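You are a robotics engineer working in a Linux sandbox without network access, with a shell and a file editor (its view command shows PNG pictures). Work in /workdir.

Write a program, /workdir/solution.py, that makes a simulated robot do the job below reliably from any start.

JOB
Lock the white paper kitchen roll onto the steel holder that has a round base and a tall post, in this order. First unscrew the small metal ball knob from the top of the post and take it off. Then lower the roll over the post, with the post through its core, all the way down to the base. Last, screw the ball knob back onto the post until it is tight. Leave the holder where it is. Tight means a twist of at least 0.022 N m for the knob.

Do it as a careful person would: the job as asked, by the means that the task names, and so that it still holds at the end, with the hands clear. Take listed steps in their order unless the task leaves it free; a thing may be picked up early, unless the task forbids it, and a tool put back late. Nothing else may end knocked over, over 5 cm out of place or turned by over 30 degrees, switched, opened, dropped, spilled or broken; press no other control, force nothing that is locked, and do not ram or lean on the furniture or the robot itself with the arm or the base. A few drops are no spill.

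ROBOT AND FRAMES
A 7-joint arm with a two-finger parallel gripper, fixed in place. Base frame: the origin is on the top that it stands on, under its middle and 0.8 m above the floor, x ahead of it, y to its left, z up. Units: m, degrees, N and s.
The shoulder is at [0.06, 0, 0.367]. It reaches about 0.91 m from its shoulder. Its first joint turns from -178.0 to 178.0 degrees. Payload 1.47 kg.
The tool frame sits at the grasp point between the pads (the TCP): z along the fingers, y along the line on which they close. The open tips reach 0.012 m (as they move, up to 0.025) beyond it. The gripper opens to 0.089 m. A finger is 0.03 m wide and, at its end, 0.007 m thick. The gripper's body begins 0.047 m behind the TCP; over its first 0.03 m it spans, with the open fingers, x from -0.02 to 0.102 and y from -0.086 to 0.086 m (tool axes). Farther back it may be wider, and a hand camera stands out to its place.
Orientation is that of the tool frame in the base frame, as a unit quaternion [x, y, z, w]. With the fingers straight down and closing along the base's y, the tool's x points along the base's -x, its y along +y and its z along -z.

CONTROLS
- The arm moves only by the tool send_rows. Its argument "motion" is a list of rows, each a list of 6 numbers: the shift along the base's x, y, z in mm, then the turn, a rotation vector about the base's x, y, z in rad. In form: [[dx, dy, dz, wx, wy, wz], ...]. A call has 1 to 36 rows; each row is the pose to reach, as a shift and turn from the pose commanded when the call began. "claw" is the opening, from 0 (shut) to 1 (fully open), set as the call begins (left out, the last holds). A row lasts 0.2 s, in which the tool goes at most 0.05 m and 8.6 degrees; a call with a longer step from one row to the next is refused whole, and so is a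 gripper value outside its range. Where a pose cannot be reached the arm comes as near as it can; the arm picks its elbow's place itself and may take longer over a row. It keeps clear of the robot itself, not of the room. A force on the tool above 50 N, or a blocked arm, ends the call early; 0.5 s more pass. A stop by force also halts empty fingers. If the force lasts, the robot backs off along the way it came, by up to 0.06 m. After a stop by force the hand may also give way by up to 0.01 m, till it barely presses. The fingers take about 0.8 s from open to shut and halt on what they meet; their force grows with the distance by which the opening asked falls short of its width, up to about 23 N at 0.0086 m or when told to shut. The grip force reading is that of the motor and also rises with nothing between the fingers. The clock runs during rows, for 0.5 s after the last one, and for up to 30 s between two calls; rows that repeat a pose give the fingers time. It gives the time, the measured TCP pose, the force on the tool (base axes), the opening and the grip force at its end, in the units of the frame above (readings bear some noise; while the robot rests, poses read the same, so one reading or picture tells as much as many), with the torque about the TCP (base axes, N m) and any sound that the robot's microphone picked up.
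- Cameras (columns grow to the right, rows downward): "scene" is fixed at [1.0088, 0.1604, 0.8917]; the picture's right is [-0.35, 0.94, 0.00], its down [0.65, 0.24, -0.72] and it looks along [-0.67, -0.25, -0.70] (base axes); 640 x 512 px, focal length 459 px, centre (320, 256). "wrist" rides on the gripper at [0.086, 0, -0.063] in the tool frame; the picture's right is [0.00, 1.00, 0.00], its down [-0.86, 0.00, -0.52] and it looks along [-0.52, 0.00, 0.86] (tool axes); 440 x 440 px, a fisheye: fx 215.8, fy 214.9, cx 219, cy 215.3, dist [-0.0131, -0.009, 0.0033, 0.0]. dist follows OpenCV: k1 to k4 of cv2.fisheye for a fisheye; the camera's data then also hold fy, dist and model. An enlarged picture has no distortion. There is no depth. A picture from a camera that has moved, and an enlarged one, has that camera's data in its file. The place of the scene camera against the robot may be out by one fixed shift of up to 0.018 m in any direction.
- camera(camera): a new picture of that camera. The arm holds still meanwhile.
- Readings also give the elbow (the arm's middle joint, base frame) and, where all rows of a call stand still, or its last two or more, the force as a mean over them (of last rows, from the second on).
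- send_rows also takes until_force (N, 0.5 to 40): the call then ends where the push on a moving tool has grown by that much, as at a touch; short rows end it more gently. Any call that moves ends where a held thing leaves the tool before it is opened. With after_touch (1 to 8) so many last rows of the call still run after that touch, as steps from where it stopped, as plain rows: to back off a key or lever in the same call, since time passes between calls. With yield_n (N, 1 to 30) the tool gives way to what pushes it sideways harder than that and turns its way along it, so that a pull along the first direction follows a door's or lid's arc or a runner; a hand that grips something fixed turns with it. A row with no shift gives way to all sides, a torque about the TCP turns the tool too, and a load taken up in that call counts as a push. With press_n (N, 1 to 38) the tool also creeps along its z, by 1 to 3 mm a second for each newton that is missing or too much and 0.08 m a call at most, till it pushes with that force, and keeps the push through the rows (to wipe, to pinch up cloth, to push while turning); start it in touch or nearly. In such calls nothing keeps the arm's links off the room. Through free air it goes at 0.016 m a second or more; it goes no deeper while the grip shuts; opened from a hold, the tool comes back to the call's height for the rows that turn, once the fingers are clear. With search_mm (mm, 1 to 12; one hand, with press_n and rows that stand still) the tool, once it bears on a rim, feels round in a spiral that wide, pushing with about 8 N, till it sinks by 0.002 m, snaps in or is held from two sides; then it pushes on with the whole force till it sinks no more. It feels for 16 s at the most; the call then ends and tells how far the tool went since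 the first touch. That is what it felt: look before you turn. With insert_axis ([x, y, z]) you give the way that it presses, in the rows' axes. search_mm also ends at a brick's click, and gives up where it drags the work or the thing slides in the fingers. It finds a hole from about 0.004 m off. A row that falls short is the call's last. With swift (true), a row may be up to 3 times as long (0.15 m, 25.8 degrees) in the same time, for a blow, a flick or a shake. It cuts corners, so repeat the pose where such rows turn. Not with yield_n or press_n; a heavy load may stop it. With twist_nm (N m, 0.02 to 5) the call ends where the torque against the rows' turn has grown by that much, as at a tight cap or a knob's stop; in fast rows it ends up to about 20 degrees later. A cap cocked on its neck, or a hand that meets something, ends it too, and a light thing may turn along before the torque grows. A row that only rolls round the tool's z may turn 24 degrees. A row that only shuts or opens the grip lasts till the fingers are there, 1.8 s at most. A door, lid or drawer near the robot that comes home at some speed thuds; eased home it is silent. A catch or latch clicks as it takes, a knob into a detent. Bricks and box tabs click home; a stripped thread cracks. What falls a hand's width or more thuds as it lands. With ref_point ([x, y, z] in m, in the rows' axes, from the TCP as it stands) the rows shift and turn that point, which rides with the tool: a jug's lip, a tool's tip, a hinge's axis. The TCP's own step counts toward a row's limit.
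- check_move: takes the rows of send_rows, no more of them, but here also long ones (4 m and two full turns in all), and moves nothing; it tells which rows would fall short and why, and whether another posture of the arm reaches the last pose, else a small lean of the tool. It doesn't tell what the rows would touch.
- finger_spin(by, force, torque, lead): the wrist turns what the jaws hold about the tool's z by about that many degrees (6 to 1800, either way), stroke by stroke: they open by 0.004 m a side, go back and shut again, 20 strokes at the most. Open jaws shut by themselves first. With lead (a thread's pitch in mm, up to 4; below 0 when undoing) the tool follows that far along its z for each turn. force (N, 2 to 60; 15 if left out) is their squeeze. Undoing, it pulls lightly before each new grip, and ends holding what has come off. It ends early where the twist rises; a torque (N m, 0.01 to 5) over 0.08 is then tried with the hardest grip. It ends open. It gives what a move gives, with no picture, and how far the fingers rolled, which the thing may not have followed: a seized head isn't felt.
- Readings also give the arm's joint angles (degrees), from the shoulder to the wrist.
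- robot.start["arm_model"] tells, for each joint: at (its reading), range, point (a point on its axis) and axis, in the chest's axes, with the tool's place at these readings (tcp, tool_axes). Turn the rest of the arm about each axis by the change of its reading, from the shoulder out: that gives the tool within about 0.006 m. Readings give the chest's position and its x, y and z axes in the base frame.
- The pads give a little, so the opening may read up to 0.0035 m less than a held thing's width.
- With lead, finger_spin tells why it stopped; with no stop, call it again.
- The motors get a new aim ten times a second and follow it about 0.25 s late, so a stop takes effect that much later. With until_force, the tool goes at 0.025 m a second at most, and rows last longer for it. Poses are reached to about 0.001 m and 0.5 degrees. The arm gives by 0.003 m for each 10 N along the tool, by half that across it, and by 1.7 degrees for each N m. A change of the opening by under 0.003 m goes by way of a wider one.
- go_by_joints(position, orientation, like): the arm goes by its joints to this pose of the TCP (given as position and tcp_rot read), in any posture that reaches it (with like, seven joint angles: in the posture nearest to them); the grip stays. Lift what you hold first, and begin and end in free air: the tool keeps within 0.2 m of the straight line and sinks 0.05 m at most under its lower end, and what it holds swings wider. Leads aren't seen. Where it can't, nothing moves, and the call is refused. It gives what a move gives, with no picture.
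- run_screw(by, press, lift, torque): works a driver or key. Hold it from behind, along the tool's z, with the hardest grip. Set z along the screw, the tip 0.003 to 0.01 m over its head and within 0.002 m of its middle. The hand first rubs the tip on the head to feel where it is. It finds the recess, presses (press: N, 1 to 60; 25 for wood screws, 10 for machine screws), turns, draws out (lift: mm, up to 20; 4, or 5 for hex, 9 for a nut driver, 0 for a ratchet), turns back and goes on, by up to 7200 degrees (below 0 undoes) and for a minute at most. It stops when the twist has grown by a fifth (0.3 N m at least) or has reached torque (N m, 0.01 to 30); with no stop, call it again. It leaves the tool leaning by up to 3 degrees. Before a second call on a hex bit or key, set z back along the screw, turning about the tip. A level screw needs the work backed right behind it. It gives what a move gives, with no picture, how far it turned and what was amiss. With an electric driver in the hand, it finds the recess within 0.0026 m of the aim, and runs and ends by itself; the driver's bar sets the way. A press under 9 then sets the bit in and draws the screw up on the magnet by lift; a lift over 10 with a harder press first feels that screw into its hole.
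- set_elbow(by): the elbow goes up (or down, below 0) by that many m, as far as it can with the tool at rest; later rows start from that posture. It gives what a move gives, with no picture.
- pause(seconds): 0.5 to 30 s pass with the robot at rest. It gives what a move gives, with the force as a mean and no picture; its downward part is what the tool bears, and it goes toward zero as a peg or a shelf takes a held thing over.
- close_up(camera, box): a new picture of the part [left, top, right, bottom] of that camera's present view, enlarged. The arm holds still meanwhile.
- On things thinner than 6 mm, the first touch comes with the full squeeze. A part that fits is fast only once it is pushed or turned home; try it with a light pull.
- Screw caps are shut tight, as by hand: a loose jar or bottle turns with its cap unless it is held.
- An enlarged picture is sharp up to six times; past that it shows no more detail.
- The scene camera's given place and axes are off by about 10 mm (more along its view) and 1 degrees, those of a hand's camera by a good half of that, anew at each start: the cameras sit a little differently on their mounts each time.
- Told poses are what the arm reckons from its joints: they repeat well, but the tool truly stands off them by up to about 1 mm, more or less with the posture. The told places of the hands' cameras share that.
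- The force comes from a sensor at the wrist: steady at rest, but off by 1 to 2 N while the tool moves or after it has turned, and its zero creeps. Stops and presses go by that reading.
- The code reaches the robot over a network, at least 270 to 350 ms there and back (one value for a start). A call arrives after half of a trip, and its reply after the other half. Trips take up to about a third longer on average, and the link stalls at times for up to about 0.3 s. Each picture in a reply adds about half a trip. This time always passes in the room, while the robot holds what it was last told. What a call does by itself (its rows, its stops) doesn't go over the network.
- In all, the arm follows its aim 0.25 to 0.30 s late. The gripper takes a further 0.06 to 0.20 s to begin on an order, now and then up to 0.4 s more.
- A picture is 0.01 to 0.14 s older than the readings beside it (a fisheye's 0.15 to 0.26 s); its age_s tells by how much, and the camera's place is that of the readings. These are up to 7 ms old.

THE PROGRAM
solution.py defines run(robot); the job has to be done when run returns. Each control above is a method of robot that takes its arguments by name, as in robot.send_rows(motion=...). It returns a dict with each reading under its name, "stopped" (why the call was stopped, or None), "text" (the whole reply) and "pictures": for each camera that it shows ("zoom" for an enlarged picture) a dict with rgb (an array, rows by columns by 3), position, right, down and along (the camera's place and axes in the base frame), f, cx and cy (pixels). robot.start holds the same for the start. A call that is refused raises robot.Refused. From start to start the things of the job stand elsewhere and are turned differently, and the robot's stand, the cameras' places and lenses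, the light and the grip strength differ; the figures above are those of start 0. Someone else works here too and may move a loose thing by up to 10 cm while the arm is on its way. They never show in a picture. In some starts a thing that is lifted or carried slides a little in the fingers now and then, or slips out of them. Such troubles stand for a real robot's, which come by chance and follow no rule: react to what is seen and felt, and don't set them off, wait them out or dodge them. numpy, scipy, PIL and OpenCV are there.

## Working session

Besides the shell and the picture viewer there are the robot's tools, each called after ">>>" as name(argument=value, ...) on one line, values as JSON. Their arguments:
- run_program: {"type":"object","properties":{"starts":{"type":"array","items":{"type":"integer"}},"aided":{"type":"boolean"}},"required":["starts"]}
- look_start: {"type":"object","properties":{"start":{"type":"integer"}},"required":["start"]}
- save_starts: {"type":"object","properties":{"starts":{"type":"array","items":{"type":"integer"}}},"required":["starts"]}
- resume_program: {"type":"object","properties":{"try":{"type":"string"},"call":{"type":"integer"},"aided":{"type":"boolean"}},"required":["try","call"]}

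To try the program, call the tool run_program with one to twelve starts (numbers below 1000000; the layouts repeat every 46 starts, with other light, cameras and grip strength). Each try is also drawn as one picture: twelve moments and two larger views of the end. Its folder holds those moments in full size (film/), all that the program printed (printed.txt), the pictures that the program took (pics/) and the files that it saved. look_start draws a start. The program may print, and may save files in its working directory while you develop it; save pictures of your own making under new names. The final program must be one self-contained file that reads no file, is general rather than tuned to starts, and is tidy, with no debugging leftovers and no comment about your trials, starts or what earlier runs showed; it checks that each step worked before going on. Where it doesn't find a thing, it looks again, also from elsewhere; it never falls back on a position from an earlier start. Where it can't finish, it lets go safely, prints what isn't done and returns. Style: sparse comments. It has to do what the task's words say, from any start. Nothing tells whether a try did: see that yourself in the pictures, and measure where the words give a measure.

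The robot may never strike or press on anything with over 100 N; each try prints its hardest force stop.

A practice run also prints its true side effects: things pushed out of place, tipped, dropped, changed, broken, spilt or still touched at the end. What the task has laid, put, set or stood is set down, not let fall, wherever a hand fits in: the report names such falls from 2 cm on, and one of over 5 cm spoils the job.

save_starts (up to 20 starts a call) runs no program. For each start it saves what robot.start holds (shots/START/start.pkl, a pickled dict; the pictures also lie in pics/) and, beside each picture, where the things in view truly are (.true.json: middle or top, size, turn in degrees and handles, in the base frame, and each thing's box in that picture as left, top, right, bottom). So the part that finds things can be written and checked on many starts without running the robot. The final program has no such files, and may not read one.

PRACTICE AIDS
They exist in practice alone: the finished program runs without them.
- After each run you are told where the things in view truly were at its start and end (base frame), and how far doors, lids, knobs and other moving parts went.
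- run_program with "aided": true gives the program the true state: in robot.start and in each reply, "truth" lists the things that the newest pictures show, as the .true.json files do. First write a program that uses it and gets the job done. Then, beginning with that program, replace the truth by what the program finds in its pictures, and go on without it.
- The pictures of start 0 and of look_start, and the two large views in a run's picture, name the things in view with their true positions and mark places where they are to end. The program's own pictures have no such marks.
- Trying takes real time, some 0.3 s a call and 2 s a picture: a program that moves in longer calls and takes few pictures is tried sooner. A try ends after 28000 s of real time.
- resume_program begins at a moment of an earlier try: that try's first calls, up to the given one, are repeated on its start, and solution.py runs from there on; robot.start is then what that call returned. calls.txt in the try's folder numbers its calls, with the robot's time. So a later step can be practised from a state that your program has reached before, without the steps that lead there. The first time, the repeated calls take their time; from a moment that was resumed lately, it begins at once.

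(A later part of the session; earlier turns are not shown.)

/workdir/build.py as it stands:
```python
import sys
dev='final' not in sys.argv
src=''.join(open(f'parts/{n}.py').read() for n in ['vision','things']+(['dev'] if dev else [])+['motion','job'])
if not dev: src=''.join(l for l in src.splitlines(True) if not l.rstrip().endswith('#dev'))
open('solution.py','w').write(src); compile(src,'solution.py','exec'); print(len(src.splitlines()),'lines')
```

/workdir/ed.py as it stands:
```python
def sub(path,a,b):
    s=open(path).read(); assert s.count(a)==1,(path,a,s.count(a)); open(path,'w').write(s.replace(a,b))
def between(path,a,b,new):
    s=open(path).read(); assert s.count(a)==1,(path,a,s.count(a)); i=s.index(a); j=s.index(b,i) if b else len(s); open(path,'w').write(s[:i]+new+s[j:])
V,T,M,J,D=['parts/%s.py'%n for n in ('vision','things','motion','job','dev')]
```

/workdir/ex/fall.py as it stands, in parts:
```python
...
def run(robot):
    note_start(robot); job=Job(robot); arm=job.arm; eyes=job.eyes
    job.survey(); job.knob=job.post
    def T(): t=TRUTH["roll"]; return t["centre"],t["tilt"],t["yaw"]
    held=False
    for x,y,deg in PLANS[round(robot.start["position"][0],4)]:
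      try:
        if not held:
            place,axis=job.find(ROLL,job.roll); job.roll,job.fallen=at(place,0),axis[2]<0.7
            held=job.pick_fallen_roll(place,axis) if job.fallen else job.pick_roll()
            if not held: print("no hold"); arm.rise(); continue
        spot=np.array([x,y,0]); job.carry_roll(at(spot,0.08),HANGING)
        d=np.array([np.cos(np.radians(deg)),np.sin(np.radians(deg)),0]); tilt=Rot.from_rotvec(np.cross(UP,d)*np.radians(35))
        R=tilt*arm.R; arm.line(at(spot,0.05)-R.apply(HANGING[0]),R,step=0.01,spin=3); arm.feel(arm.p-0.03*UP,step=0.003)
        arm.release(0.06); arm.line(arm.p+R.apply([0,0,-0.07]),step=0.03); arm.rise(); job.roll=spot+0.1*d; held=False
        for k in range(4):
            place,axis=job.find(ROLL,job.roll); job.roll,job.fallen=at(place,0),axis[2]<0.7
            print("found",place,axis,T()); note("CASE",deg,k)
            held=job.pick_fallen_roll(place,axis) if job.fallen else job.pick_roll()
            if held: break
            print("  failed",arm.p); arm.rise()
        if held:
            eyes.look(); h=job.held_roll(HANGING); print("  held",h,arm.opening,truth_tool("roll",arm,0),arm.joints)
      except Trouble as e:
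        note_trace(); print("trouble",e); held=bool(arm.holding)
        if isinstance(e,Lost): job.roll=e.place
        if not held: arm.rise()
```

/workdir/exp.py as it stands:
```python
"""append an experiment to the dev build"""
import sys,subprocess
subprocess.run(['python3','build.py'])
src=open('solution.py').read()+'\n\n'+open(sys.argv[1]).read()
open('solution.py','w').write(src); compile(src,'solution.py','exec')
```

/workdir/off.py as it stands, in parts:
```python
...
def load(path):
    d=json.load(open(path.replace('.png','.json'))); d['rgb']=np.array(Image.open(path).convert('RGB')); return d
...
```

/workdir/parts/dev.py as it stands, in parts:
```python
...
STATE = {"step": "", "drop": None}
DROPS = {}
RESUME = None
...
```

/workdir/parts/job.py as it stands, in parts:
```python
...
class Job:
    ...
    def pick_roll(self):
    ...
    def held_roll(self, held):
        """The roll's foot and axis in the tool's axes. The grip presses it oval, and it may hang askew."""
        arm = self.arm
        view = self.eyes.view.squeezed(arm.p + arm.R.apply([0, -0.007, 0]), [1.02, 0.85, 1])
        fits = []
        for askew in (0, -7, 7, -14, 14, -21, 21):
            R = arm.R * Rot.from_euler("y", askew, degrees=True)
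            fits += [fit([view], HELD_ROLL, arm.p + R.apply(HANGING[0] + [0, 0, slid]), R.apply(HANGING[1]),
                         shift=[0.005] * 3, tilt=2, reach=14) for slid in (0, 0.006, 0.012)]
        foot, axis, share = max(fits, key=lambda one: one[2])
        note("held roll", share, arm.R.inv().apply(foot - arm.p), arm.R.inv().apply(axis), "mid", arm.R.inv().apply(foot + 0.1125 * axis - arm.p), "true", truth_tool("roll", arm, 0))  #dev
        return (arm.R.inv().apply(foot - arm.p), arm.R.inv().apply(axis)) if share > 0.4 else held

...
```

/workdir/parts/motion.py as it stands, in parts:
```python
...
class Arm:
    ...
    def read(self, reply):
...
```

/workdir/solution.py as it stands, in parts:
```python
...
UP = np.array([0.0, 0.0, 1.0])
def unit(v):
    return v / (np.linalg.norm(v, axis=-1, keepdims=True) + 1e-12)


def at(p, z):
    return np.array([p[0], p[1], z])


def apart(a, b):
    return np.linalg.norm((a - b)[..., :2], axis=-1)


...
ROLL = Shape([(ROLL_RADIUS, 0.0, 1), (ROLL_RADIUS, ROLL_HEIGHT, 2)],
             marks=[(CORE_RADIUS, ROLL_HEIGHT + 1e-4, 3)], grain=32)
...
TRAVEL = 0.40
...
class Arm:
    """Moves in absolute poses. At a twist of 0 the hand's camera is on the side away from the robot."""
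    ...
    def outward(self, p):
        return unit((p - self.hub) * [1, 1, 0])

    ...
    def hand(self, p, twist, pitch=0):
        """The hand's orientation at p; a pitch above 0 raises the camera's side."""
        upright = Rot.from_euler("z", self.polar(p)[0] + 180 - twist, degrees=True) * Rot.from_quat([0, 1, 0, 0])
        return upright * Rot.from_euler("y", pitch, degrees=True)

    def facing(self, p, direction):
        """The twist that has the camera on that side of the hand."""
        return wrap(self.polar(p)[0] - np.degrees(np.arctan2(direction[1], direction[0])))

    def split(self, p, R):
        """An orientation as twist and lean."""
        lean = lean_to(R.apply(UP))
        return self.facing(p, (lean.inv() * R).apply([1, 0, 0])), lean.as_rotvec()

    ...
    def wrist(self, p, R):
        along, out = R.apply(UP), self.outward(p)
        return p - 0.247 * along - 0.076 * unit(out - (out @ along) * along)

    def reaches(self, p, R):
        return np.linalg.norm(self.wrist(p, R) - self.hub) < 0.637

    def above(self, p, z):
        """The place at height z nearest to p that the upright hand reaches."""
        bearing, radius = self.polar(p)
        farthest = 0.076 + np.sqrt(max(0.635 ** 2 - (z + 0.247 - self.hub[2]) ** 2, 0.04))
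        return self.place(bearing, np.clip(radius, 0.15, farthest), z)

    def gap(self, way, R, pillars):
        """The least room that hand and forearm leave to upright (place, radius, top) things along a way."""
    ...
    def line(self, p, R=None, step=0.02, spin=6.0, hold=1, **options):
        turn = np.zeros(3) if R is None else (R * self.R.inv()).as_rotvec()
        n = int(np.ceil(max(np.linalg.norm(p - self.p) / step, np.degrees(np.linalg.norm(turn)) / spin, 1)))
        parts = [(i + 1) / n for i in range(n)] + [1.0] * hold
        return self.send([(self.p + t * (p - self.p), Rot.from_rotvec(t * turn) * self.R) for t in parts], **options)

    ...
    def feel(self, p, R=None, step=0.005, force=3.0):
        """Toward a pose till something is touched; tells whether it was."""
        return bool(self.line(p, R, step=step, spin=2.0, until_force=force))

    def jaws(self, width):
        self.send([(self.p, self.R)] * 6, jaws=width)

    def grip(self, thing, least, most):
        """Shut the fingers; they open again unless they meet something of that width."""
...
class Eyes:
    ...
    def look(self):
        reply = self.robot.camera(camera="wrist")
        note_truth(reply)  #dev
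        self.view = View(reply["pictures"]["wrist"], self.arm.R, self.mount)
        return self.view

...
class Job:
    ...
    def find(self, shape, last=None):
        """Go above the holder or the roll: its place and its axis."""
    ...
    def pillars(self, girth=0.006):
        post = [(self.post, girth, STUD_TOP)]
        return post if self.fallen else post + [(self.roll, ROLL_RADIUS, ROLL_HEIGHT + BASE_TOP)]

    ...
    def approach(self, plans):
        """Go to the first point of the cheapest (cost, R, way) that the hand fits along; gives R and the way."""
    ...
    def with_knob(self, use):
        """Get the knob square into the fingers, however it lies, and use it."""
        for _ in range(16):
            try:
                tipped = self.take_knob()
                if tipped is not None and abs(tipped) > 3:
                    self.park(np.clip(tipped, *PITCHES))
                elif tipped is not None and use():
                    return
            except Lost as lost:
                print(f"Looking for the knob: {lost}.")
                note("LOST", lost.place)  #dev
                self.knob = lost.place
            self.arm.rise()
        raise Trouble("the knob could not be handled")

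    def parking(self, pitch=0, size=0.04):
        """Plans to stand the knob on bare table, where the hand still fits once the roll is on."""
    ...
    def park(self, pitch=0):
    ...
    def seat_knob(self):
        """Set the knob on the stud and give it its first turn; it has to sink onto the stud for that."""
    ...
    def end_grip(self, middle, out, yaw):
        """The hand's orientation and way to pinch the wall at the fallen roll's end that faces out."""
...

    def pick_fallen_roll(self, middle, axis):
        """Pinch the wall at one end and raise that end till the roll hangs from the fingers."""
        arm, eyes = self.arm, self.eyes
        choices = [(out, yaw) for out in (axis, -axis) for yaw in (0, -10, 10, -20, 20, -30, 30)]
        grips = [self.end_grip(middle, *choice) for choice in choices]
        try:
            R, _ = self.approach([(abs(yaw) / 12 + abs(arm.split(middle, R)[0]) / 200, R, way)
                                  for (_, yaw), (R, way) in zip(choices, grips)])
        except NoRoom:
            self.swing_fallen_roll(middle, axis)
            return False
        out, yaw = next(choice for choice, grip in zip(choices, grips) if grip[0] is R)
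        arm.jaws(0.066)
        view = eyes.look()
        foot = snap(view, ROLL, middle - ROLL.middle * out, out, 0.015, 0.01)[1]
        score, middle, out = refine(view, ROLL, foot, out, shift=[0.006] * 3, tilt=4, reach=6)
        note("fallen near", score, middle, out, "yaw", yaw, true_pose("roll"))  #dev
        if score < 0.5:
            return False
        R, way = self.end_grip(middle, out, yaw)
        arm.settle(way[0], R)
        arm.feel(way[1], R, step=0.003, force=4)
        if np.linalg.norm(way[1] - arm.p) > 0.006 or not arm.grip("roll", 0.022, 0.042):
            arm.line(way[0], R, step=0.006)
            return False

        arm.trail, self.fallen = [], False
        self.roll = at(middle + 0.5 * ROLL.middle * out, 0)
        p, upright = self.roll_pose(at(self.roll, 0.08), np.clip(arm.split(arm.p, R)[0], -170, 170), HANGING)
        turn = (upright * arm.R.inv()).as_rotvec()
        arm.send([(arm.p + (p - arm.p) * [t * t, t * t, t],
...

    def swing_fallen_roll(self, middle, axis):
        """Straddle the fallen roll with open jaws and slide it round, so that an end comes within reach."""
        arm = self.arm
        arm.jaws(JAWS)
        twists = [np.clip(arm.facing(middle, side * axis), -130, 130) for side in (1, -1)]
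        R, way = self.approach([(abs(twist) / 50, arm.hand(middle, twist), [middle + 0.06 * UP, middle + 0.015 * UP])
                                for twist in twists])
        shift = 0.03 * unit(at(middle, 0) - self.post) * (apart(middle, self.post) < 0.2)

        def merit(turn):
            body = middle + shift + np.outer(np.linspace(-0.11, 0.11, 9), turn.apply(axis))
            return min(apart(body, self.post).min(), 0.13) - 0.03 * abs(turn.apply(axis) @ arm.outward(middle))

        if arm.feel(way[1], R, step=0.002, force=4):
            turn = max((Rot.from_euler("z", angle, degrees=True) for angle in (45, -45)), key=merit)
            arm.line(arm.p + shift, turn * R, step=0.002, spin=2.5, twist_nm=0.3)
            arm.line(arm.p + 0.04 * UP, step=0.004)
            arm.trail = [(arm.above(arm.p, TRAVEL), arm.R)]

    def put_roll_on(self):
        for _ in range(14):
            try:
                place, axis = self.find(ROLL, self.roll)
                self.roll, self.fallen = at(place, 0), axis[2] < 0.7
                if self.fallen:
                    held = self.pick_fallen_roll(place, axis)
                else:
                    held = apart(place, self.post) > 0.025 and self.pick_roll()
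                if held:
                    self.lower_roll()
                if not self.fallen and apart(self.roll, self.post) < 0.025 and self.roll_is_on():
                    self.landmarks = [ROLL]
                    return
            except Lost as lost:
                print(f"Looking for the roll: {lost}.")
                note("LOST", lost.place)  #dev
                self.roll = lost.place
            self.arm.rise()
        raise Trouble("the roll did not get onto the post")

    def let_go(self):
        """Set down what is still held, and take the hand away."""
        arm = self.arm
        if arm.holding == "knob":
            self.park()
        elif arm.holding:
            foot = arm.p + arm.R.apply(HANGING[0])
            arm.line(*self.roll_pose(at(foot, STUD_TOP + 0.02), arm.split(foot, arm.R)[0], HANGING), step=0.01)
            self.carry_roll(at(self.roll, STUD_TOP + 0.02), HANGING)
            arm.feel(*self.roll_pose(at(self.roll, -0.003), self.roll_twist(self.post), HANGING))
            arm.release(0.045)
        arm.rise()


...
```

```bash
cd /workdir && cp -r parts old/parts_028 && cat > /tmp/e.py <<'EOF'
from ed import *
between(J,"    def pick_fallen_roll(self","        arm.jaws(0.066)\n        view = eyes.look()",'''    def end_grips(self, middle, axis):
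        """The ways to pinch the fallen roll that the arm has room for, as (out, yaw, R, way)."""
        arm = self.arm
        grips = [(out, yaw, *self.end_grip(middle, out, yaw)) for out in (axis, -axis) for yaw in (0, -10, 10, -20, 20)]
        return [(out, yaw, R, way) for out, yaw, R, way in grips if all(arm.reaches(p, R) for p in way)
                and arm.gap([at(way[0], TRAVEL)] + way, R, self.pillars()) > 0]

    def pick_fallen_roll(self, middle, axis):
        """Pinch the wall at one end and raise that end till the roll hangs from the fingers."""
        arm, eyes = self.arm, self.eyes
        grips = self.end_grips(middle, axis)
        R, _ = self.approach([(abs(yaw) / 12 + abs(arm.split(middle, R)[0]) / 200, R, way) for _, yaw, R, way in grips])
        out, yaw = next(grip[:2] for grip in grips if grip[2] is R)
''')
sub(J,'not arm.grip("roll", 0.022, 0.042)','not arm.grip("roll", 0.022, 0.056)')
between(J,"    def swing_fallen_roll(self","    def put_roll_on(self)",'''    def push_fallen_roll(self, middle, axis):
        """Slide the fallen roll along its axis to where an end can be pinched."""
        arm = self.arm
        plans = []
        for push in (unit(at(axis, 0)), -unit(at(axis, 0))):
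            start = at(middle - (ROLL.middle + 0.035) * push, middle[2] + 0.013)
            R = arm.hand(start, np.clip(arm.facing(start, -push), -170, 170))
            for length in (0.04, 0.08, 0.12, 0.16):
                front = middle + np.outer(np.linspace(0, length, 5) + ROLL.middle, push)
                cost = (10 * length + 2 * (not self.end_grips(middle + length * push, axis))
                        + 4 * (apart(front, self.post).min() < 0.12 or apart(front, 0 * UP).min() < 0.2))
                plans.append((cost, R, [start + 0.07 * UP, start, start + (length + 0.02) * push]))
        arm.jaws(0.06)
        R, way = self.approach(plans)
        if not arm.feel(way[1], R, force=4):
            arm.feel(way[2], R, force=4)
            arm.line(arm.p + 0.02 * unit(way[1] - way[2]), step=0.005)
            arm.trail = [(arm.above(arm.p, TRAVEL), R), (arm.p + 0.07 * UP, R)]
            self.roll = at(middle + arm.p - way[1], 0)

    def get_fallen_roll(self, middle, axis, tries):
        """Pick the fallen roll up, or shift it if there is no room for that or it keeps failing."""
        if tries % 3 < 2:
            with suppress(NoRoom):
                return self.pick_fallen_roll(middle, axis)
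        self.push_fallen_roll(middle, axis)
        return False

''')
between(J,"    def put_roll_on(self)","                else:\n                    held = apart",'''    def put_roll_on(self):
        tries = 0
        for _ in range(14):
            try:
                place, axis = self.find(ROLL, self.roll)
                self.roll, self.fallen = at(place, 0), axis[2] < 0.7
                if self.fallen:
                    held = self.get_fallen_roll(place, axis, tries)
                    tries = 0 if held else tries + 1
''')
sub(J,'''                self.roll = lost.place
''','''                self.roll = lost.place
            except NoRoom:
                if self.arm.holding:
                    raise
''')
sub(J,'''                self.knob = lost.place
''','''                self.knob = lost.place
            except NoRoom:
                if self.arm.holding:
                    raise
''')
sub(M,'''        return np.linalg.norm(self.wrist(p, R) - self.hub) < 0.637
''','''        back = p - R.apply([0, 0, 0.247])
        return np.linalg.norm(self.wrist(p, R) - self.hub) < 0.637 and (back[2] > 0.2 or np.hypot(*back[:2]) > 0.25)
''')
sub(J,'''        if arm.holding == "knob":
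            self.park()
        elif''','''        if arm.holding == "knob":
            try:
                self.park()
            except NoRoom:
                self.seat_knob()
        elif''')
EOF
python3 /tmp/e.py && python3 build.py && cat > t33.py <<'EOF'
from solution import *
import json,glob
arm=Arm.__new__(Arm); arm.hub=np.array([0.06,0,0.367])
L=[]
for d in sorted(glob.glob('shots/*')):
    T={}
    for f in glob.glob(d+'/pics/*.true.json'):
        j=json.load(open(f)); j=j if isinstance(j,list) else j.get('things',j)
        for t in j: T[t['name'].split()[-1]]=np.array(t['centre'])
    if 'stand' in T and 'roll' in T: L.append((at(T['stand'],0),at(T['roll'],0)))
rng=np.random.default_rng(0)
job=Job.__new__(Job); job.arm=arm; job.fallen=True; arm.jaws=lambda w:None
class Got(Exception): pass
def appr(plans):
    plans=[(c,R,w) for c,R,w in plans if all(arm.reaches(p,R) for p in w) and arm.gap([arm.above(w[0],TRAVEL)]+w,R,job.pillars())>0]
    raise Got(min([(c,np.linalg.norm(w[2]-w[1])-0.02) for c,R,w in plans],default=None))
job.approach=appr
n=ok=0; out=[]
for k in range(300):
    post,roll=L[k%len(L)]; a=rng.uniform(0,2*np.pi); ax=np.array([np.cos(a),np.sin(a),0]); job.post=post
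    mid=roll+(post-roll)*rng.uniform(0,0.9)+ax*rng.uniform(0.05,0.25)+np.cross(UP,ax)*rng.normal(0,0.04)+0.049*UP
    t=np.clip((post-mid)@ax,-0.11,0.11)
    if apart(mid+t*ax,post)<0.1 or apart(mid,arm.hub)<0.2: continue
    n+=1
    if job.end_grips(mid,ax): ok+=1; continue
    try: job.push_fallen_roll(mid,ax)
    except Got as g: out.append((round(float(apart(mid,arm.hub)),2),int(np.degrees(np.arccos(abs(ax@arm.outward(mid))))),g.args[0] and np.round(g.args[0],2).tolist()))
print(n,ok); print(sorted(out,key=first))
EOF
time python3 t33.py
```

```text
1457 lines
213 187
[(0.29, 15, [0.4, 0.04]), (0.32, 9, [2.4, 0.04]), (0.37, 4, [2.4, 0.04]), (0.43, 11, [1.2, 0.12]), (0.46, 42, [5.2, 0.12]), (0.48, 3, [1.6, 0.16]), (0.51, 22, [5.2, 0.12]), (0.53, 36, [5.2, 0.12]), (0.54, 30, [0.4, 0.04]), (0.57, 25, [0.4, 0.04]), (0.6, 35, None), (0.61, 26, [0.8, 0.08]), (0.61, 16, None), (0.61, 25, [0.8, 0.08]), (0.61, 5, [2.4, 0.04]), (0.63, 42, [0.4, 0.04]), (0.66, 87, [0.8, 0.08]), (0.66, 9, [1.6, 0.16]), (0.67, 17, [0.8, 0.08]), (0.68, 7, [2.4, 0.04]), (0.69, 29, [0.8, 0.08]), (0.7, 37, None), (0.7, 47, [0.8, 0.08]), (0.74, 4, [0.4, 0.04]), (0.9, 43, None), (0.9, 13, None)]
real	0m1.749s
user	0m1.448s
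sys	0m0.201s
```

```bash
cd /workdir && python3 - <<'EOF'
from ed import *
sub(J,"for length in (0.04, 0.08, 0.12, 0.16):","for length in (0.04, 0.08, 0.12, 0.16, 0.2):")
s=open('ex/fall.py').read()
s=s.replace("held=job.pick_fallen_roll(place,axis) if job.fallen else job.pick_roll()\n            if held: break","held=job.get_fallen_roll(place,axis,k) if job.fallen else job.pick_roll()\n            if held: break")
open('ex/fall.py','w').write(s)
EOF
python3 exp.py ex/fall.py
```

```text
1457 lines
```

>>> run_program(starts=[2,4], aided=true)

```text
start 2: the program ran to its end; ended at 322 s after 121 calls; force stops 0; side effects: roll stand roll is still touched; picture: runs/029_start2/film.png
truly, at the start (base frame, m): kitchen roll stand middle [0.294, -0.013, 0.138], turned -112.0 degrees; kitchen roll middle [0.641, -0.096, 0.113], turned -179.0 degrees; knob middle [0.294, -0.013, 0.275], turned -112.0 degrees
truly, at the end (base frame, m): kitchen roll stand middle [0.295, -0.012, 0.138], turned -113.0 degrees; kitchen roll middle [0.404, 0.035, 0.186], turned 71.0 degrees; knob middle [0.295, -0.012, 0.275], turned -112.0 degrees; tomato slice middle [0.394, 0.21, 0.022]; lettuce leaf middle [0.5, 0.239, 0.025], its own corners [[0.466, 0.195, 0.024], [0.52, 0.19, 0.022], [0.546, 0.276, 0.037], [0.46, 0.269, 0.03]], 100% lying open; lettuce leaf middle [0.496, 0.237, 0.021], its own corners [[0.444, 0.212, 0.019], [0.529, 0.186, 0.021], [0.523, 0.278, 0.027], [0.449, 0.276, 0.023]], 100% lying open; bun bottom middle [0.268, 0.218, 0.028]; bamboo board middle [0.43, 0.276, 0.01], turned 5.0 degrees; bun top middle [0.613, 0.241, 0.031]; tomato slice middle [0.38, 0.345, 0.022]; bun bottom middle [0.267, 0.321, 0.028]
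found [0.4329 0.0823 0.0494] [-0.9926  0.1215 -0.0036] ([0.434, 0.083, 0.05], 90, 141.0)
  failed [0.2914 0.0996 0.0622]
found [0.4415 0.0805 0.0502] [-0.9908  0.1353 -0.0011] ([0.443, 0.081, 0.05], 90, 176.0)
  failed [0.3317 0.0946 0.0635]
found [0.4813 0.0727 0.0506] [-0.9917  0.1288  0.0028] ([0.482, 0.074, 0.05], 90, 175.0)
  failed [0.3563 0.0888 0.0637]
found [0.5054 0.0719 0.0497] [-0.9896  0.1437  0.0031] ([0.507, 0.072, 0.05], 90, 176.0)
  held (array([0.008 , 0.0358, 0.2337]), array([-0.0366, -0.0134, -0.9992])) 0.03 (array([0.0033, 0.0323, 0.1225]), 2) [-75.9, 47.5, 107.4, 125.8, -46.0, 77.7, 76.5]
trouble the arm did not get where it was sent
found [ 0.4461 -0.0012  0.0507] [-0.774   0.6328 -0.0203] ([0.447, -0.001, 0.05], 90, 50.0)
  held (array([0.0149, 0.0276, 0.2305]), array([-0.0493,  0.0247, -0.9985])) 0.0304 (array([0.0014, 0.0319, 0.1225]), 0) [-2.3, -17.6, 10.1, 137.8, 3.8, 59.8, 55.9]

start 4: the program ran to its end; ended at 389 s after 146 calls; force stops 0; side effects: roll stand roll on the floor; picture: runs/029_start4/film.png
truly, at the start (base frame, m): kitchen roll stand middle [0.231, -0.045, 0.138], turned -121.0 degrees; kitchen roll middle [0.426, 0.015, 0.113], turned -141.0 degrees; knob middle [0.231, -0.045, 0.275], turned -121.0 degrees
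truly, at the end (base frame, m): kitchen roll stand middle [0.231, -0.045, 0.138], turned -121.0 degrees; kitchen roll middle [0.513, -0.459, -0.75], turned 59.0 degrees; plastic board middle [-0.044, 0.511, 0.052], turned 3.0 degrees
truly, parts that move: drip tray slides from 0 (shut) to 85 (open) mm: 0 at the start, 0 to 0 on the way, 0 at the end
found [0.3622 0.0784 0.0496] [ 0.9955 -0.0945 -0.0102] ([0.362, 0.076, 0.05], 90, 84.0)
  failed [0.5016 0.0653 0.0625]
found [0.3514 0.0789 0.0503] [ 0.9949 -0.1011 -0.0035] ([0.351, 0.077, 0.05], 90, 84.0)
  held (array([0.   , 0.032, 0.228]), array([-0., -0., -1.])) 0.0352 (array([-0.0002,  0.0308,  0.1089]), 179) [3.7, -24.9, 2.7, 144.5, 1.9, 59.3, -155.6]
trouble the roll was not found
trouble the roll was not found
```

```bash
cd /workdir && grep -n -A14 "CASE 178 0" runs/029_start2/log.txt | cut -c1-200; echo; grep -n -B8 -A22 "Traceback" runs/029_start2/log.txt | cut -c1-220 | head -50
```

```text
46:CASE 178 0
47-approach 1 1.8638 0.0879
48-    (np.float64(57.64854027011066), array([-0.5559, -1.092 ,  0.    ])) [0.3434 0.1301 0.0519]
49-  . 76.3 [0.3014, 0.1421, 0.4004] J [30, -40, 1, 139, 0, 81, 57] F [0.2, 0.0, -0.1] T -0.01 op 0.0595    
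50-check would fall short: row 2, 3 (row 2: the arm would meet the robot's body; short by 0.018 m and 0.0 degrees; no clear posture reaches the last pose from 
51-  . 79.5 [0.3004, 0.143, 0.4003] J [30, -40, 1, 139, 1, 81, 57] F [0.33, 0.05, -0.15] T -0.01 op 0.0595    
52-approach 10 0.5687 0.0199
53-    (np.float64(-149.14326175519992), array([ 0., -0.,  0.])) [0.3461 0.093  0.0624]
54-  . 84.4 [0.2865, 0.1009, 0.4005] J [38, -48, -9, 143, -7, 84, -141] F [0.2, 0.4, -0.7] T -0.01 op 0.0595    
55-check every row is in reach
56-  . 86.0 [0.2866, 0.0994, 0.3992] J [38, -47, -9, 143, -7, 84, -141] F [0.2, 0.6, -0.6] T -0.01 op 0.0595    
57-  . 94.0 [0.2868, 0.1, 0.2217] J [36, -39, -14, 168, -12, 51, -140] F [0.2, 0.1, 0.3] T 0.0 op 0.0595    
58-  . 98.7 [0.2866, 0.1008, 0.1321] J [37, -18, -17, 174, -14, 24, -140] F [-0.1, 0.0, 0.0] T 0.0 op 0.0595    
59-  . 102.6 [0.2861, 0.1004, 0.0628] J [36, 8, -4, 171, 26, 2, -168] F [0.1, -0.3, 0.0] T 0.0 op 0.0595    
60-  . 105.0 [0.3119, 0.0976, 0.0624] J [25, 10, -2, 168, 8, 3, -158] F [0.4, 0.0, -0.2] T -0.01 op 0.0595 stopped in row 7: the force on the tool changed by as much a   [('stand', [0.294, -0.013, 0.1

116-  . 228.9 [0.3674, 0.1316, 0.0626] J [1, 57, 45, 156, -126, 112, 175] F [0.1, 0.1, 0.0] T -0.02 op 0.0655    
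117-  . 232.9 [0.4099, 0.1219, 0.056] J [-2, 53, 40, 153, -133, 105, 171] F [0.1, 0.0, 0.1] T -0.01 op 0.0655    
118-  . 235.4 [0.4103, 0.1224, 0.0561] J [-1, 54, 40, 153, -133, 106, 172] F [-0.18, 0.34, 0.07] T 0.05 op 0.034    
119-  . 242.9 [0.4632, 0.1088, 0.3074] J [-76, 48, 107, 126, -46, 78, 76] F [0.2, 0.4, -1.5] T -0.02 op 0.03    
120-held roll 0.6557 [0.008  0.0358 0.2337] [-0.0366 -0.0134 -0.9992] mid [0.0039 0.0343 0.1212] true (array([0.0033, 0.0323, 0.1225]), 2)
121-  . 245.3 [0.4631, 0.1088, 0.3078] J [-76, 48, 107, 126, -46, 78, 76] F [0.3, 0.3, -1.9] T -0.02 op 0.03    
122-  . 248.7 [0.6189, 0.0323, 0.3083] J [-55, 55, 87, 93, -54, 86, 36] F [0.1, 0.2, -1.6] T -0.02 op 0.03    
123-  . 251.4 [0.684, 0.0426, 0.2709] J [-8, 70, 64, 27, -56, 114, 17] F [-0.2, 0.0, -2.0] T -0.03 op 0.03   ['row 9 (row 9: the arm is stretched; short by 0.01 m and 2.0 degrees)'] 
124:Traceback (most recent call last):
125-  File "solution.py", line 1474, in run
126-    R=tilt*arm.R; arm.line(at(spot,0.05)-R.apply(HANGING[0]),R,step=0.01,spin=3); arm.feel(arm.p-0.03*UP,step=0.003)
127-                  ~~~~~~~~^^^^^^^^^^^^^^^^^^^^^^^^^^^^^^^^^^^^^^^^^^^^^^^^^^^^^^
128-  File "solution.py", line 561, in line
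129-    return self.send([(self.p + t * (p - self.p), Rot.from_rotvec(t * turn) * self.R) for t in parts], **options)
130-           ~~~~~~~~~^^^^^^^^^^^^^^^^^^^^^^^^^^^^^^^^^^^^^^^^^^^^^^^^^^^^^^^^^^^^^^^^^^^^^^^^^^^^^^^^^^^^^^^^^^^^^
131-  File "solution.py", line 553, in send
132-    raise NoRoom("the arm did not get where it was sent")
133-<run_path>.NoRoom: the arm did not get where it was sent
134-
135-  . 254.2 [0.6171, 0.031, 0.3081] J [-55, 54, 87, 93, -54, 85, 36] F [0.2, 0.2, -1.8] T -0.02 op 0.03    
136-  . 256.1 [0.6017, 0.0017, 0.308] J [-62, 53, 89, 98, -54, 85, 37] F [0.3, 0.2, -1.6] T -0.02 op 0.03    
137-  . 260.4 [0.491, 0.0669, 0.2281] J [-81, 38, 102, 147, -90, 60, 84] F [0.4, -0.2, -1.6] T -0.01 op 0.03    
138-  . 262.8 [0.4907, 0.0673, 0.211] J [-78, 37, 98, 147, -92, 58, 87] F [-0.2, -0.1, -1.1] T -0.01 op 0.03 stopped in row 8: the force on the tool changed by as much a   [('stand', [0.295, -0.012, 0.138], 0, -113.0), (
139-  . 265.3 [0.4907, 0.0674, 0.2109] J [-78, 37, 98, 147, -92, 58, 87] F [-0.24, 0.13, -0.22] T 0.0 op 0.0595    
140-  . 266.9 [0.4559, 0.0872, 0.2682] J [-88, 42, 118, 150, -81, 67, 82] F [-0.1, -0.1, 0.0] T 0.01 op 0.0595    
141-  . 269.6 [0.4561, 0.0874, 0.3997] J [-80, 49, 119, 117, -42, 91, 52] F [-0.5, 0.2, -0.4] T -0.01 op 0.0595    
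142-  . 273.4 [0.5132, 0.0196, 0.3996] J [0, -5, 2, 110, 0, 75, -90] F [-0.2, 0.3, -0.1] T -0.01 op 0.0595    
143-pick_out ROLL [0.24, 0.23, 0.22, 0.21] 0.24 [0.3805 0.0969 0.0239]
144-fallen roll 0.7322 [ 0.4461 -0.0012  0.0507] [-0.774   0.6328 -0.0203] ([0.447, -0.001, 0.05], 90, 50.0)
145-CASE 150 0
146-approach 4 0.1955 0.0679
```

View /workdir/runs/029_start4/film.png

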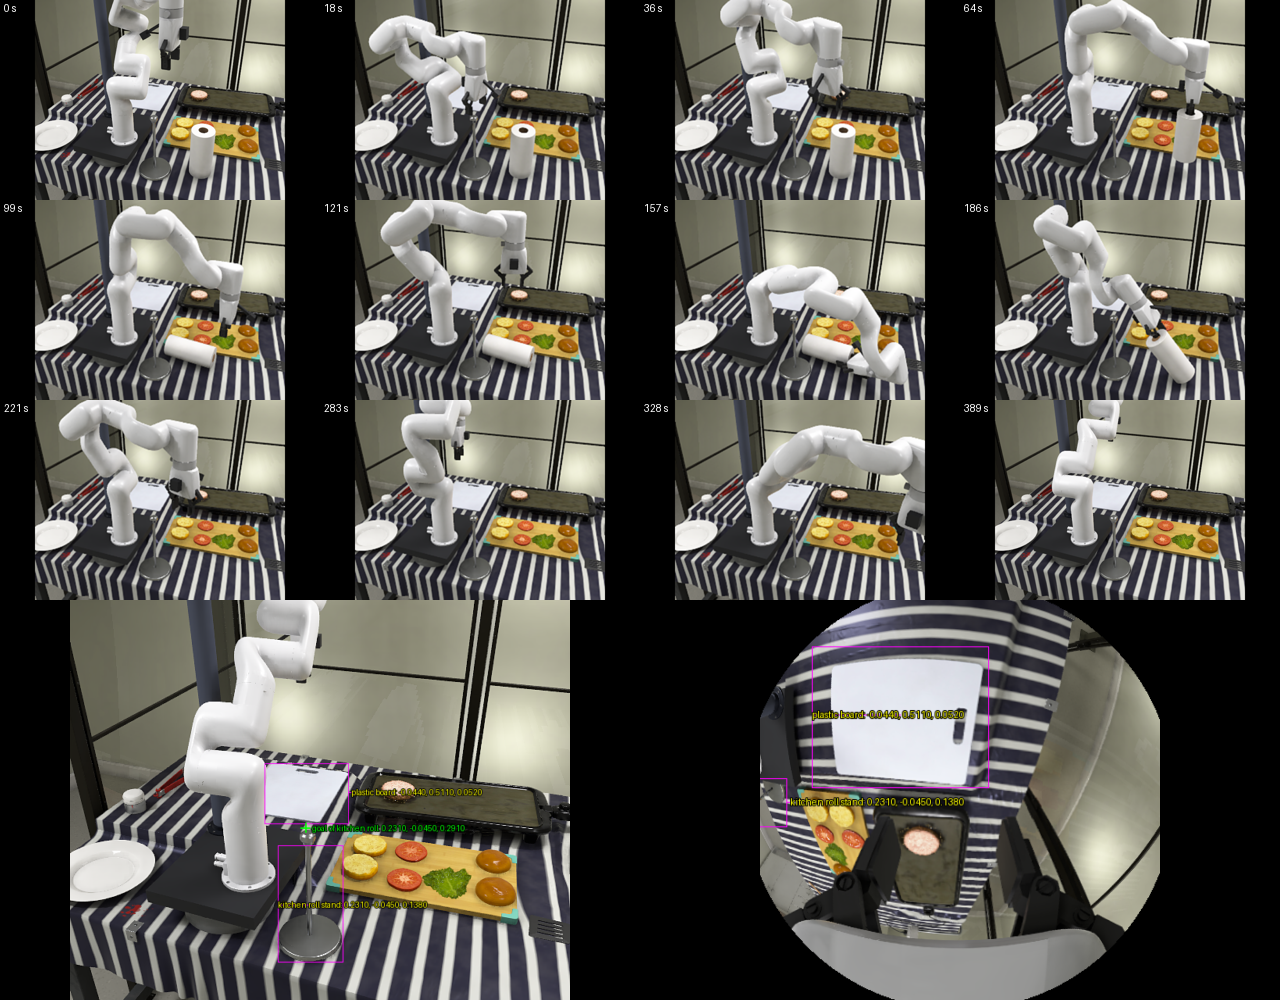

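```bash
cd /workdir && sed -n 60,64p runs/029_start2/log.txt | cut -c1-330; grep -n "held roll" runs/029_start4/log.txt | cut -c1-200; grep -n -A12 "CASE 175 0" runs/029_start4/log.txt | cut -c1-170; cat t32.py; grep -n "camera" runs/029_start4/calls.txt | sed -n 8,16p; ls runs/029_start4/pics | grep png | sed -n 14,30p
```

```text
  . 105.0 [0.3119, 0.0976, 0.0624] J [25, 10, -2, 168, 8, 3, -158] F [0.4, 0.0, -0.2] T -0.01 op 0.0595 stopped in row 7: the force on the tool changed by as much a   [('stand', [0.294, -0.013, 0.138], 0, -112.0), ('roll', [0.443, 0.081, 0.05], 90, 176.0), ('knob', [0.294, -0.013, 0.275], 0, -112.0)]
  . 106.9 [0.2914, 0.0996, 0.0622] J [26, 8, 0, 171, 9, 1, -156] F [0.0, 0.0, -0.3] T 0.0 op 0.0595    
  . 108.7 [0.2916, 0.0993, 0.1324] J [31, -16, -10, 173, -8, 23, -144] F [-0.2, 0.2, -0.2] T 0.0 op 0.0595    
  . 112.6 [0.2917, 0.0996, 0.4002] J [32, -46, -6, 142, -4, 84, -144] F [-0.1, 0.2, -0.4] T 0.0 op 0.0595    
  . 114.8 [0.438, 0.0815, 0.3999] J [30, -18, -15, 123, -5, 75, -86] F [-0.3, -0.1, 0.4] T 0.0 op 0.0595    
78:held roll 0.3756 [-0.0012  0.0272  0.2212] [ 0.0281  0.019  -0.9994] mid [0.002  0.0294 0.1087] true (array([-0.0002,  0.0308,  0.1089]), 179)
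46:CASE 175 0
47-  . 85.8 [0.4206, 0.0592, 0.3997] J [33, -24, -19, 126, -8, 76, -83] F [-0.12, 0.41, 0.23] T 0.0 op 0.0596    
48-approach 10 0.4 0.1056
49-    (np.float64(13.579302428574522), array([ 0., -0.,  0.])) [0.4493 0.0702 0.0626]
50-  . 88.8 [0.5092, 0.0644, 0.3998] J [11, -5, -3, 110, 0, 75, 14] F [-0.6, 0.0, 0.1] T 0.0 op 0.0596    
51-check every row is in reach
52-  . 90.4 [0.5089, 0.0642, 0.3998] J [11, -5, -3, 111, 0, 74, 14] F [-0.5, 0.0, 0.5] T -0.01 op 0.0596    
53-  . 98.5 [0.5088, 0.0646, 0.222] J [10, 5, -2, 129, 0, 45, 13] F [0.3, -0.1, -0.3] T 0.0 op 0.0596    
54-  . 103.3 [0.5092, 0.0644, 0.1327] J [10, 17, -2, 132, 1, 31, 12] F [-0.2, -0.2, 0.3] T 0.0 op 0.0596    
55-  . 107.4 [0.5088, 0.0649, 0.0626] J [8, 28, 0, 131, 0, 21, 14] F [-0.5, 0.3, 0.2] T -0.01 op 0.0596    
56-  . 109.8 [0.4808, 0.0673, 0.0627] J [9, 25, 0, 137, 0, 18, 15] F [0.2, 0.2, 0.0] T 0.01 op 0.0596 stopped in row 8: the force on the tool changed by as much a   [('st
57-  . 111.8 [0.5016, 0.0653, 0.0625] J [8, 27, 0, 133, 0, 20, 14] F [0.0, 0.2, -0.4] T 0.0 op 0.0596    
58-  . 113.7 [0.5017, 0.0654, 0.1326] J [9, 16, 0, 134, 0, 30, 14] F [0.3, 0.1, -0.3] T 0.0 op 0.0596    
from solution import *
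from off import *
import re,time
for s in (1,4):
    d=f'runs/027_start{s}'; L=open(d+'/log.txt').read()
    mount=np.array([float(x) for x in re.search(r'^mount \[([^\]]*)\]',L,re.M).group(1).split()])
    for m in re.finditer(r'^  \. \S+ \[([^\]]*)\].*\nheld roll.* true (.*)',L,re.M):
        p=np.array(eval(m[1]))
        for f in sorted(glob.glob(d+'/pics/*wrist.png')):
            pic=load(f); R=toolof(pic)
            if np.linalg.norm(np.array(pic['position'])-p-R.apply([0.086,0,-0.063]))<0.015: break
        job=Job.__new__(Job); job.arm=Arm.__new__(Arm); job.arm.p=p; job.arm.R=R; job.eyes=Eyes.__new__(Eyes); job.eyes.view=View(pic,R,mount)
        t=time.time(); foot,ax=job.held_roll(HANGING); print(f[-18:],foot+0.1125*ax,np.round(np.degrees(np.arcsin(ax[:2])),1),m[2],round(time.time()-t,1))
22:22 36.3 s camera
25:25 40.9 s camera
27:27 43.2 s camera
29:29 46.5 s camera
43:43 82.4 s camera
56:56 121.0 s camera
63:63 149.4 s camera
69:69 167.1 s camera
78:78 196.2 s camera
020_scene.png
024_wrist.png
027_wrist.png
030_wrist.png
033_wrist.png
035_wrist.png
054_wrist.png
072_wrist.png
082_wrist.png
090_wrist.png
102_wrist.png
104_wrist.png
107_wrist.png
108_scene.png
110_wrist.png
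112_wrist.png
115_wrist.png
```

```bash
cd /workdir && python3 - <<'EOF'
from ed import *
sub(J,"            arm.feel(way[2], R, force=4)\n","            arm.feel(way[2], R, force=9)\n")
sub(J,"for slid in (0, 0.006, 0.012)]","for slid in (-0.006, 0, 0.006, 0.012)]")
sub(J,"if share > 0.4 else held","if share > 0.35 else held")
sub(D,"DROPS = {}",'DROPS = {0.2556: ("taking", 0.15), 0.3128: ("lowering", 0.8), 0.3855: ("screwing", 0.5)}')
EOF
python3 build.py
```

```text
1457 lines
```

>>> run_program(starts=[0,2,3,5,14,21], aided=true)

```text
start 0: the program ran to its end; ended at 1184 s after 400 calls; force stops 0; side effects: none; picture: runs/030_start0/film.png
truly, at the start (base frame, m): kitchen roll stand middle [0.302, -0.07, 0.138], turned -73.0 degrees; kitchen roll middle [0.739, -0.04, 0.113], turned 85.0 degrees; knob middle [0.302, -0.07, 0.275], turned -73.0 degrees
truly, at the end (base frame, m): kitchen roll stand middle [0.299, -0.069, 0.138], turned -73.0 degrees; kitchen roll middle [0.302, -0.061, 0.125], turned -18.0 degrees; knob middle [0.299, -0.069, 0.275], turned -77.0 degrees
truly, parts that move: drip tray slides from 0 (shut) to 85 (open) mm: 0 at the start, 0 to 0 on the way, 0 at the end; griddle dial turns from 0 (shut) to 240 (open) degrees: 0 at the start, 0 to 0 on the way, 0 at the end
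Looking for the knob: the knob slipped out of the fingers.
Done: the roll is on the holder and the knob is tight.

start 2: the program ran to its end; ended at 732 s after 182 calls; force stops 0; side effects: none; picture: runs/030_start2/film.png
truly, at the start (base frame, m): kitchen roll stand middle [0.294, -0.013, 0.138], turned -112.0 degrees; kitchen roll middle [0.641, -0.096, 0.113], turned -179.0 degrees; knob middle [0.294, -0.013, 0.275], turned -112.0 degrees
truly, at the end (base frame, m): kitchen roll stand middle [0.293, -0.014, 0.138], turned -116.0 degrees; kitchen roll middle [0.294, -0.006, 0.125], turned 20.0 degrees; knob middle [0.293, -0.014, 0.275], turned 99.0 degrees; bun bottom middle [0.268, 0.218, 0.028]
Looking for the roll: the roll slipped out of the fingers.
Done: the roll is on the holder and the knob is tight.

start 3: the program ran to its end; ended at 744 s after 206 calls; force stops 0; side effects: none; picture: runs/030_start3/film.png
truly, at the start (base frame, m): kitchen roll stand middle [0.461, 0.041, 0.138], turned 31.0 degrees; kitchen roll middle [0.792, 0.086, 0.113], turned 127.0 degrees; knob middle [0.461, 0.041, 0.275], turned 31.0 degrees
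truly, at the end (base frame, m): kitchen roll stand middle [0.458, 0.039, 0.138], turned 25.0 degrees; kitchen roll middle [0.451, 0.036, 0.125], turned 120.0 degrees; knob middle [0.458, 0.039, 0.275], turned 29.0 degrees; tomato slice middle [0.394, 0.26, 0.022]
truly, parts that move: tomato ketchup bottle flip lid turns from 0 (shut) to 150 (open) degrees: -0 at the start, -0 to -0 on the way, -0 at the end
Looking for the knob: the knob slipped out of the fingers.
Done: the roll is on the holder and the knob is tight.

start 5: the program ran to its end; ended at 686 s after 175 calls; force stops 0; side effects: none; picture: runs/030_start5/film.png
truly, at the start (base frame, m): kitchen roll stand middle [0.326, -0.042, 0.138], turned 9.0 degrees; kitchen roll middle [0.83, 0.033, 0.113], turned 31.0 degrees; knob middle [0.326, -0.042, 0.275], turned 9.0 degrees
truly, at the end (base frame, m): kitchen roll stand middle [0.324, -0.043, 0.138], turned 0.0 degrees; kitchen roll middle [0.325, -0.034, 0.125], turned -78.0 degrees; knob middle [0.324, -0.043, 0.275], turned 106.0 degrees
truly, parts that move: tomato ketchup bottle flip lid turns from 0 (shut) to 150 (open) degrees: -0 at the start, -0 to -0 on the way, -0 at the end
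Looking for the knob: the knob slipped out of the fingers.
Done: the roll is on the holder and the knob is tight.

start 14: the program ran to its end; ended at 456 s after 91 calls; force stops 0; side effects: roll stand roll on the floor; picture: runs/030_start14/film.png
truly, at the start (base frame, m): kitchen roll stand middle [0.001, -0.29, 0.138], turned 114.0 degrees; kitchen roll middle [0.083, 0.348, 0.113], turned 66.0 degrees; knob middle [0.001, -0.29, 0.275], turned 114.0 degrees
truly, at the end (base frame, m): kitchen roll stand middle [0.001, -0.29, 0.138], turned 114.0 degrees; tomato ketchup bottle flip lid middle [0.0, 0.745, 0.2], turned to -0.0 degrees (shut 0.0, open 150.0); lid middle [-0.23, 0.73, 0.268], turned 20.0 degrees; tomato ketchup bottle middle [0.0, 0.745, 0.098], turned 30.0 degrees; sunflower oil bottle middle [-0.23, 0.73, 0.137], turned 20.0 degrees; ramekin middle [-0.08, 0.635, 0.023], turned 90.0 degrees; pastry brush middle [0.08, 0.595, 0.006], turned 110.0 degrees; pepper mill middle [-0.3, 0.535, 0.09], turned 90.0 degrees; salt shaker middle [-0.28, 0.615, 0.044], turned 100.0 degrees; slotted turner middle [-0.172, 0.44, 0.02], turned 90.0 degrees
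truly, parts that move: tomato ketchup bottle flip lid turns from 0 (shut) to 150 (open) degrees: -0 at the start, -0 to -0 on the way, -0 at the end; dial turns from 0 (shut) to 355 (open) degrees: 0 at the start, 0 to 0 on the way, 0 at the end
Looking for the roll: the roll slipped out of the fingers.
Not done: lowering the roll over the post; screwing the knob back on tight (the roll was not found).

start 21: the program ran to its end; ended at 774 s after 284 calls; force stops 0; side effects: roll stand/cap tipped; picture: runs/030_start21/film.png
truly, at the start (base frame, m): kitchen roll stand middle [0.063, -0.257, 0.138], turned 70.0 degrees; kitchen roll middle [0.09, 0.313, 0.113], turned 68.0 degrees; knob middle [0.063, -0.257, 0.275], turned 70.0 degrees
truly, at the end (base frame, m): kitchen roll stand middle [0.063, -0.258, 0.138], turned 70.0 degrees; kitchen roll middle [0.09, 0.313, 0.113], turned 68.0 degrees
truly, parts that move: dial turns from 0 (shut) to 355 (open) degrees: 0 at the start, 0 to 0 on the way, 0 at the end
Looking for the knob: the knob slipped out of the fingers.
Looking for the knob: the knob slipped out of the fingers.
Looking for the knob: the knob slipped out of the fingers.
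Not done: taking the knob off; lowering the roll over the post; screwing the knob back on tight (the knob was not found or could not be gripped).
```

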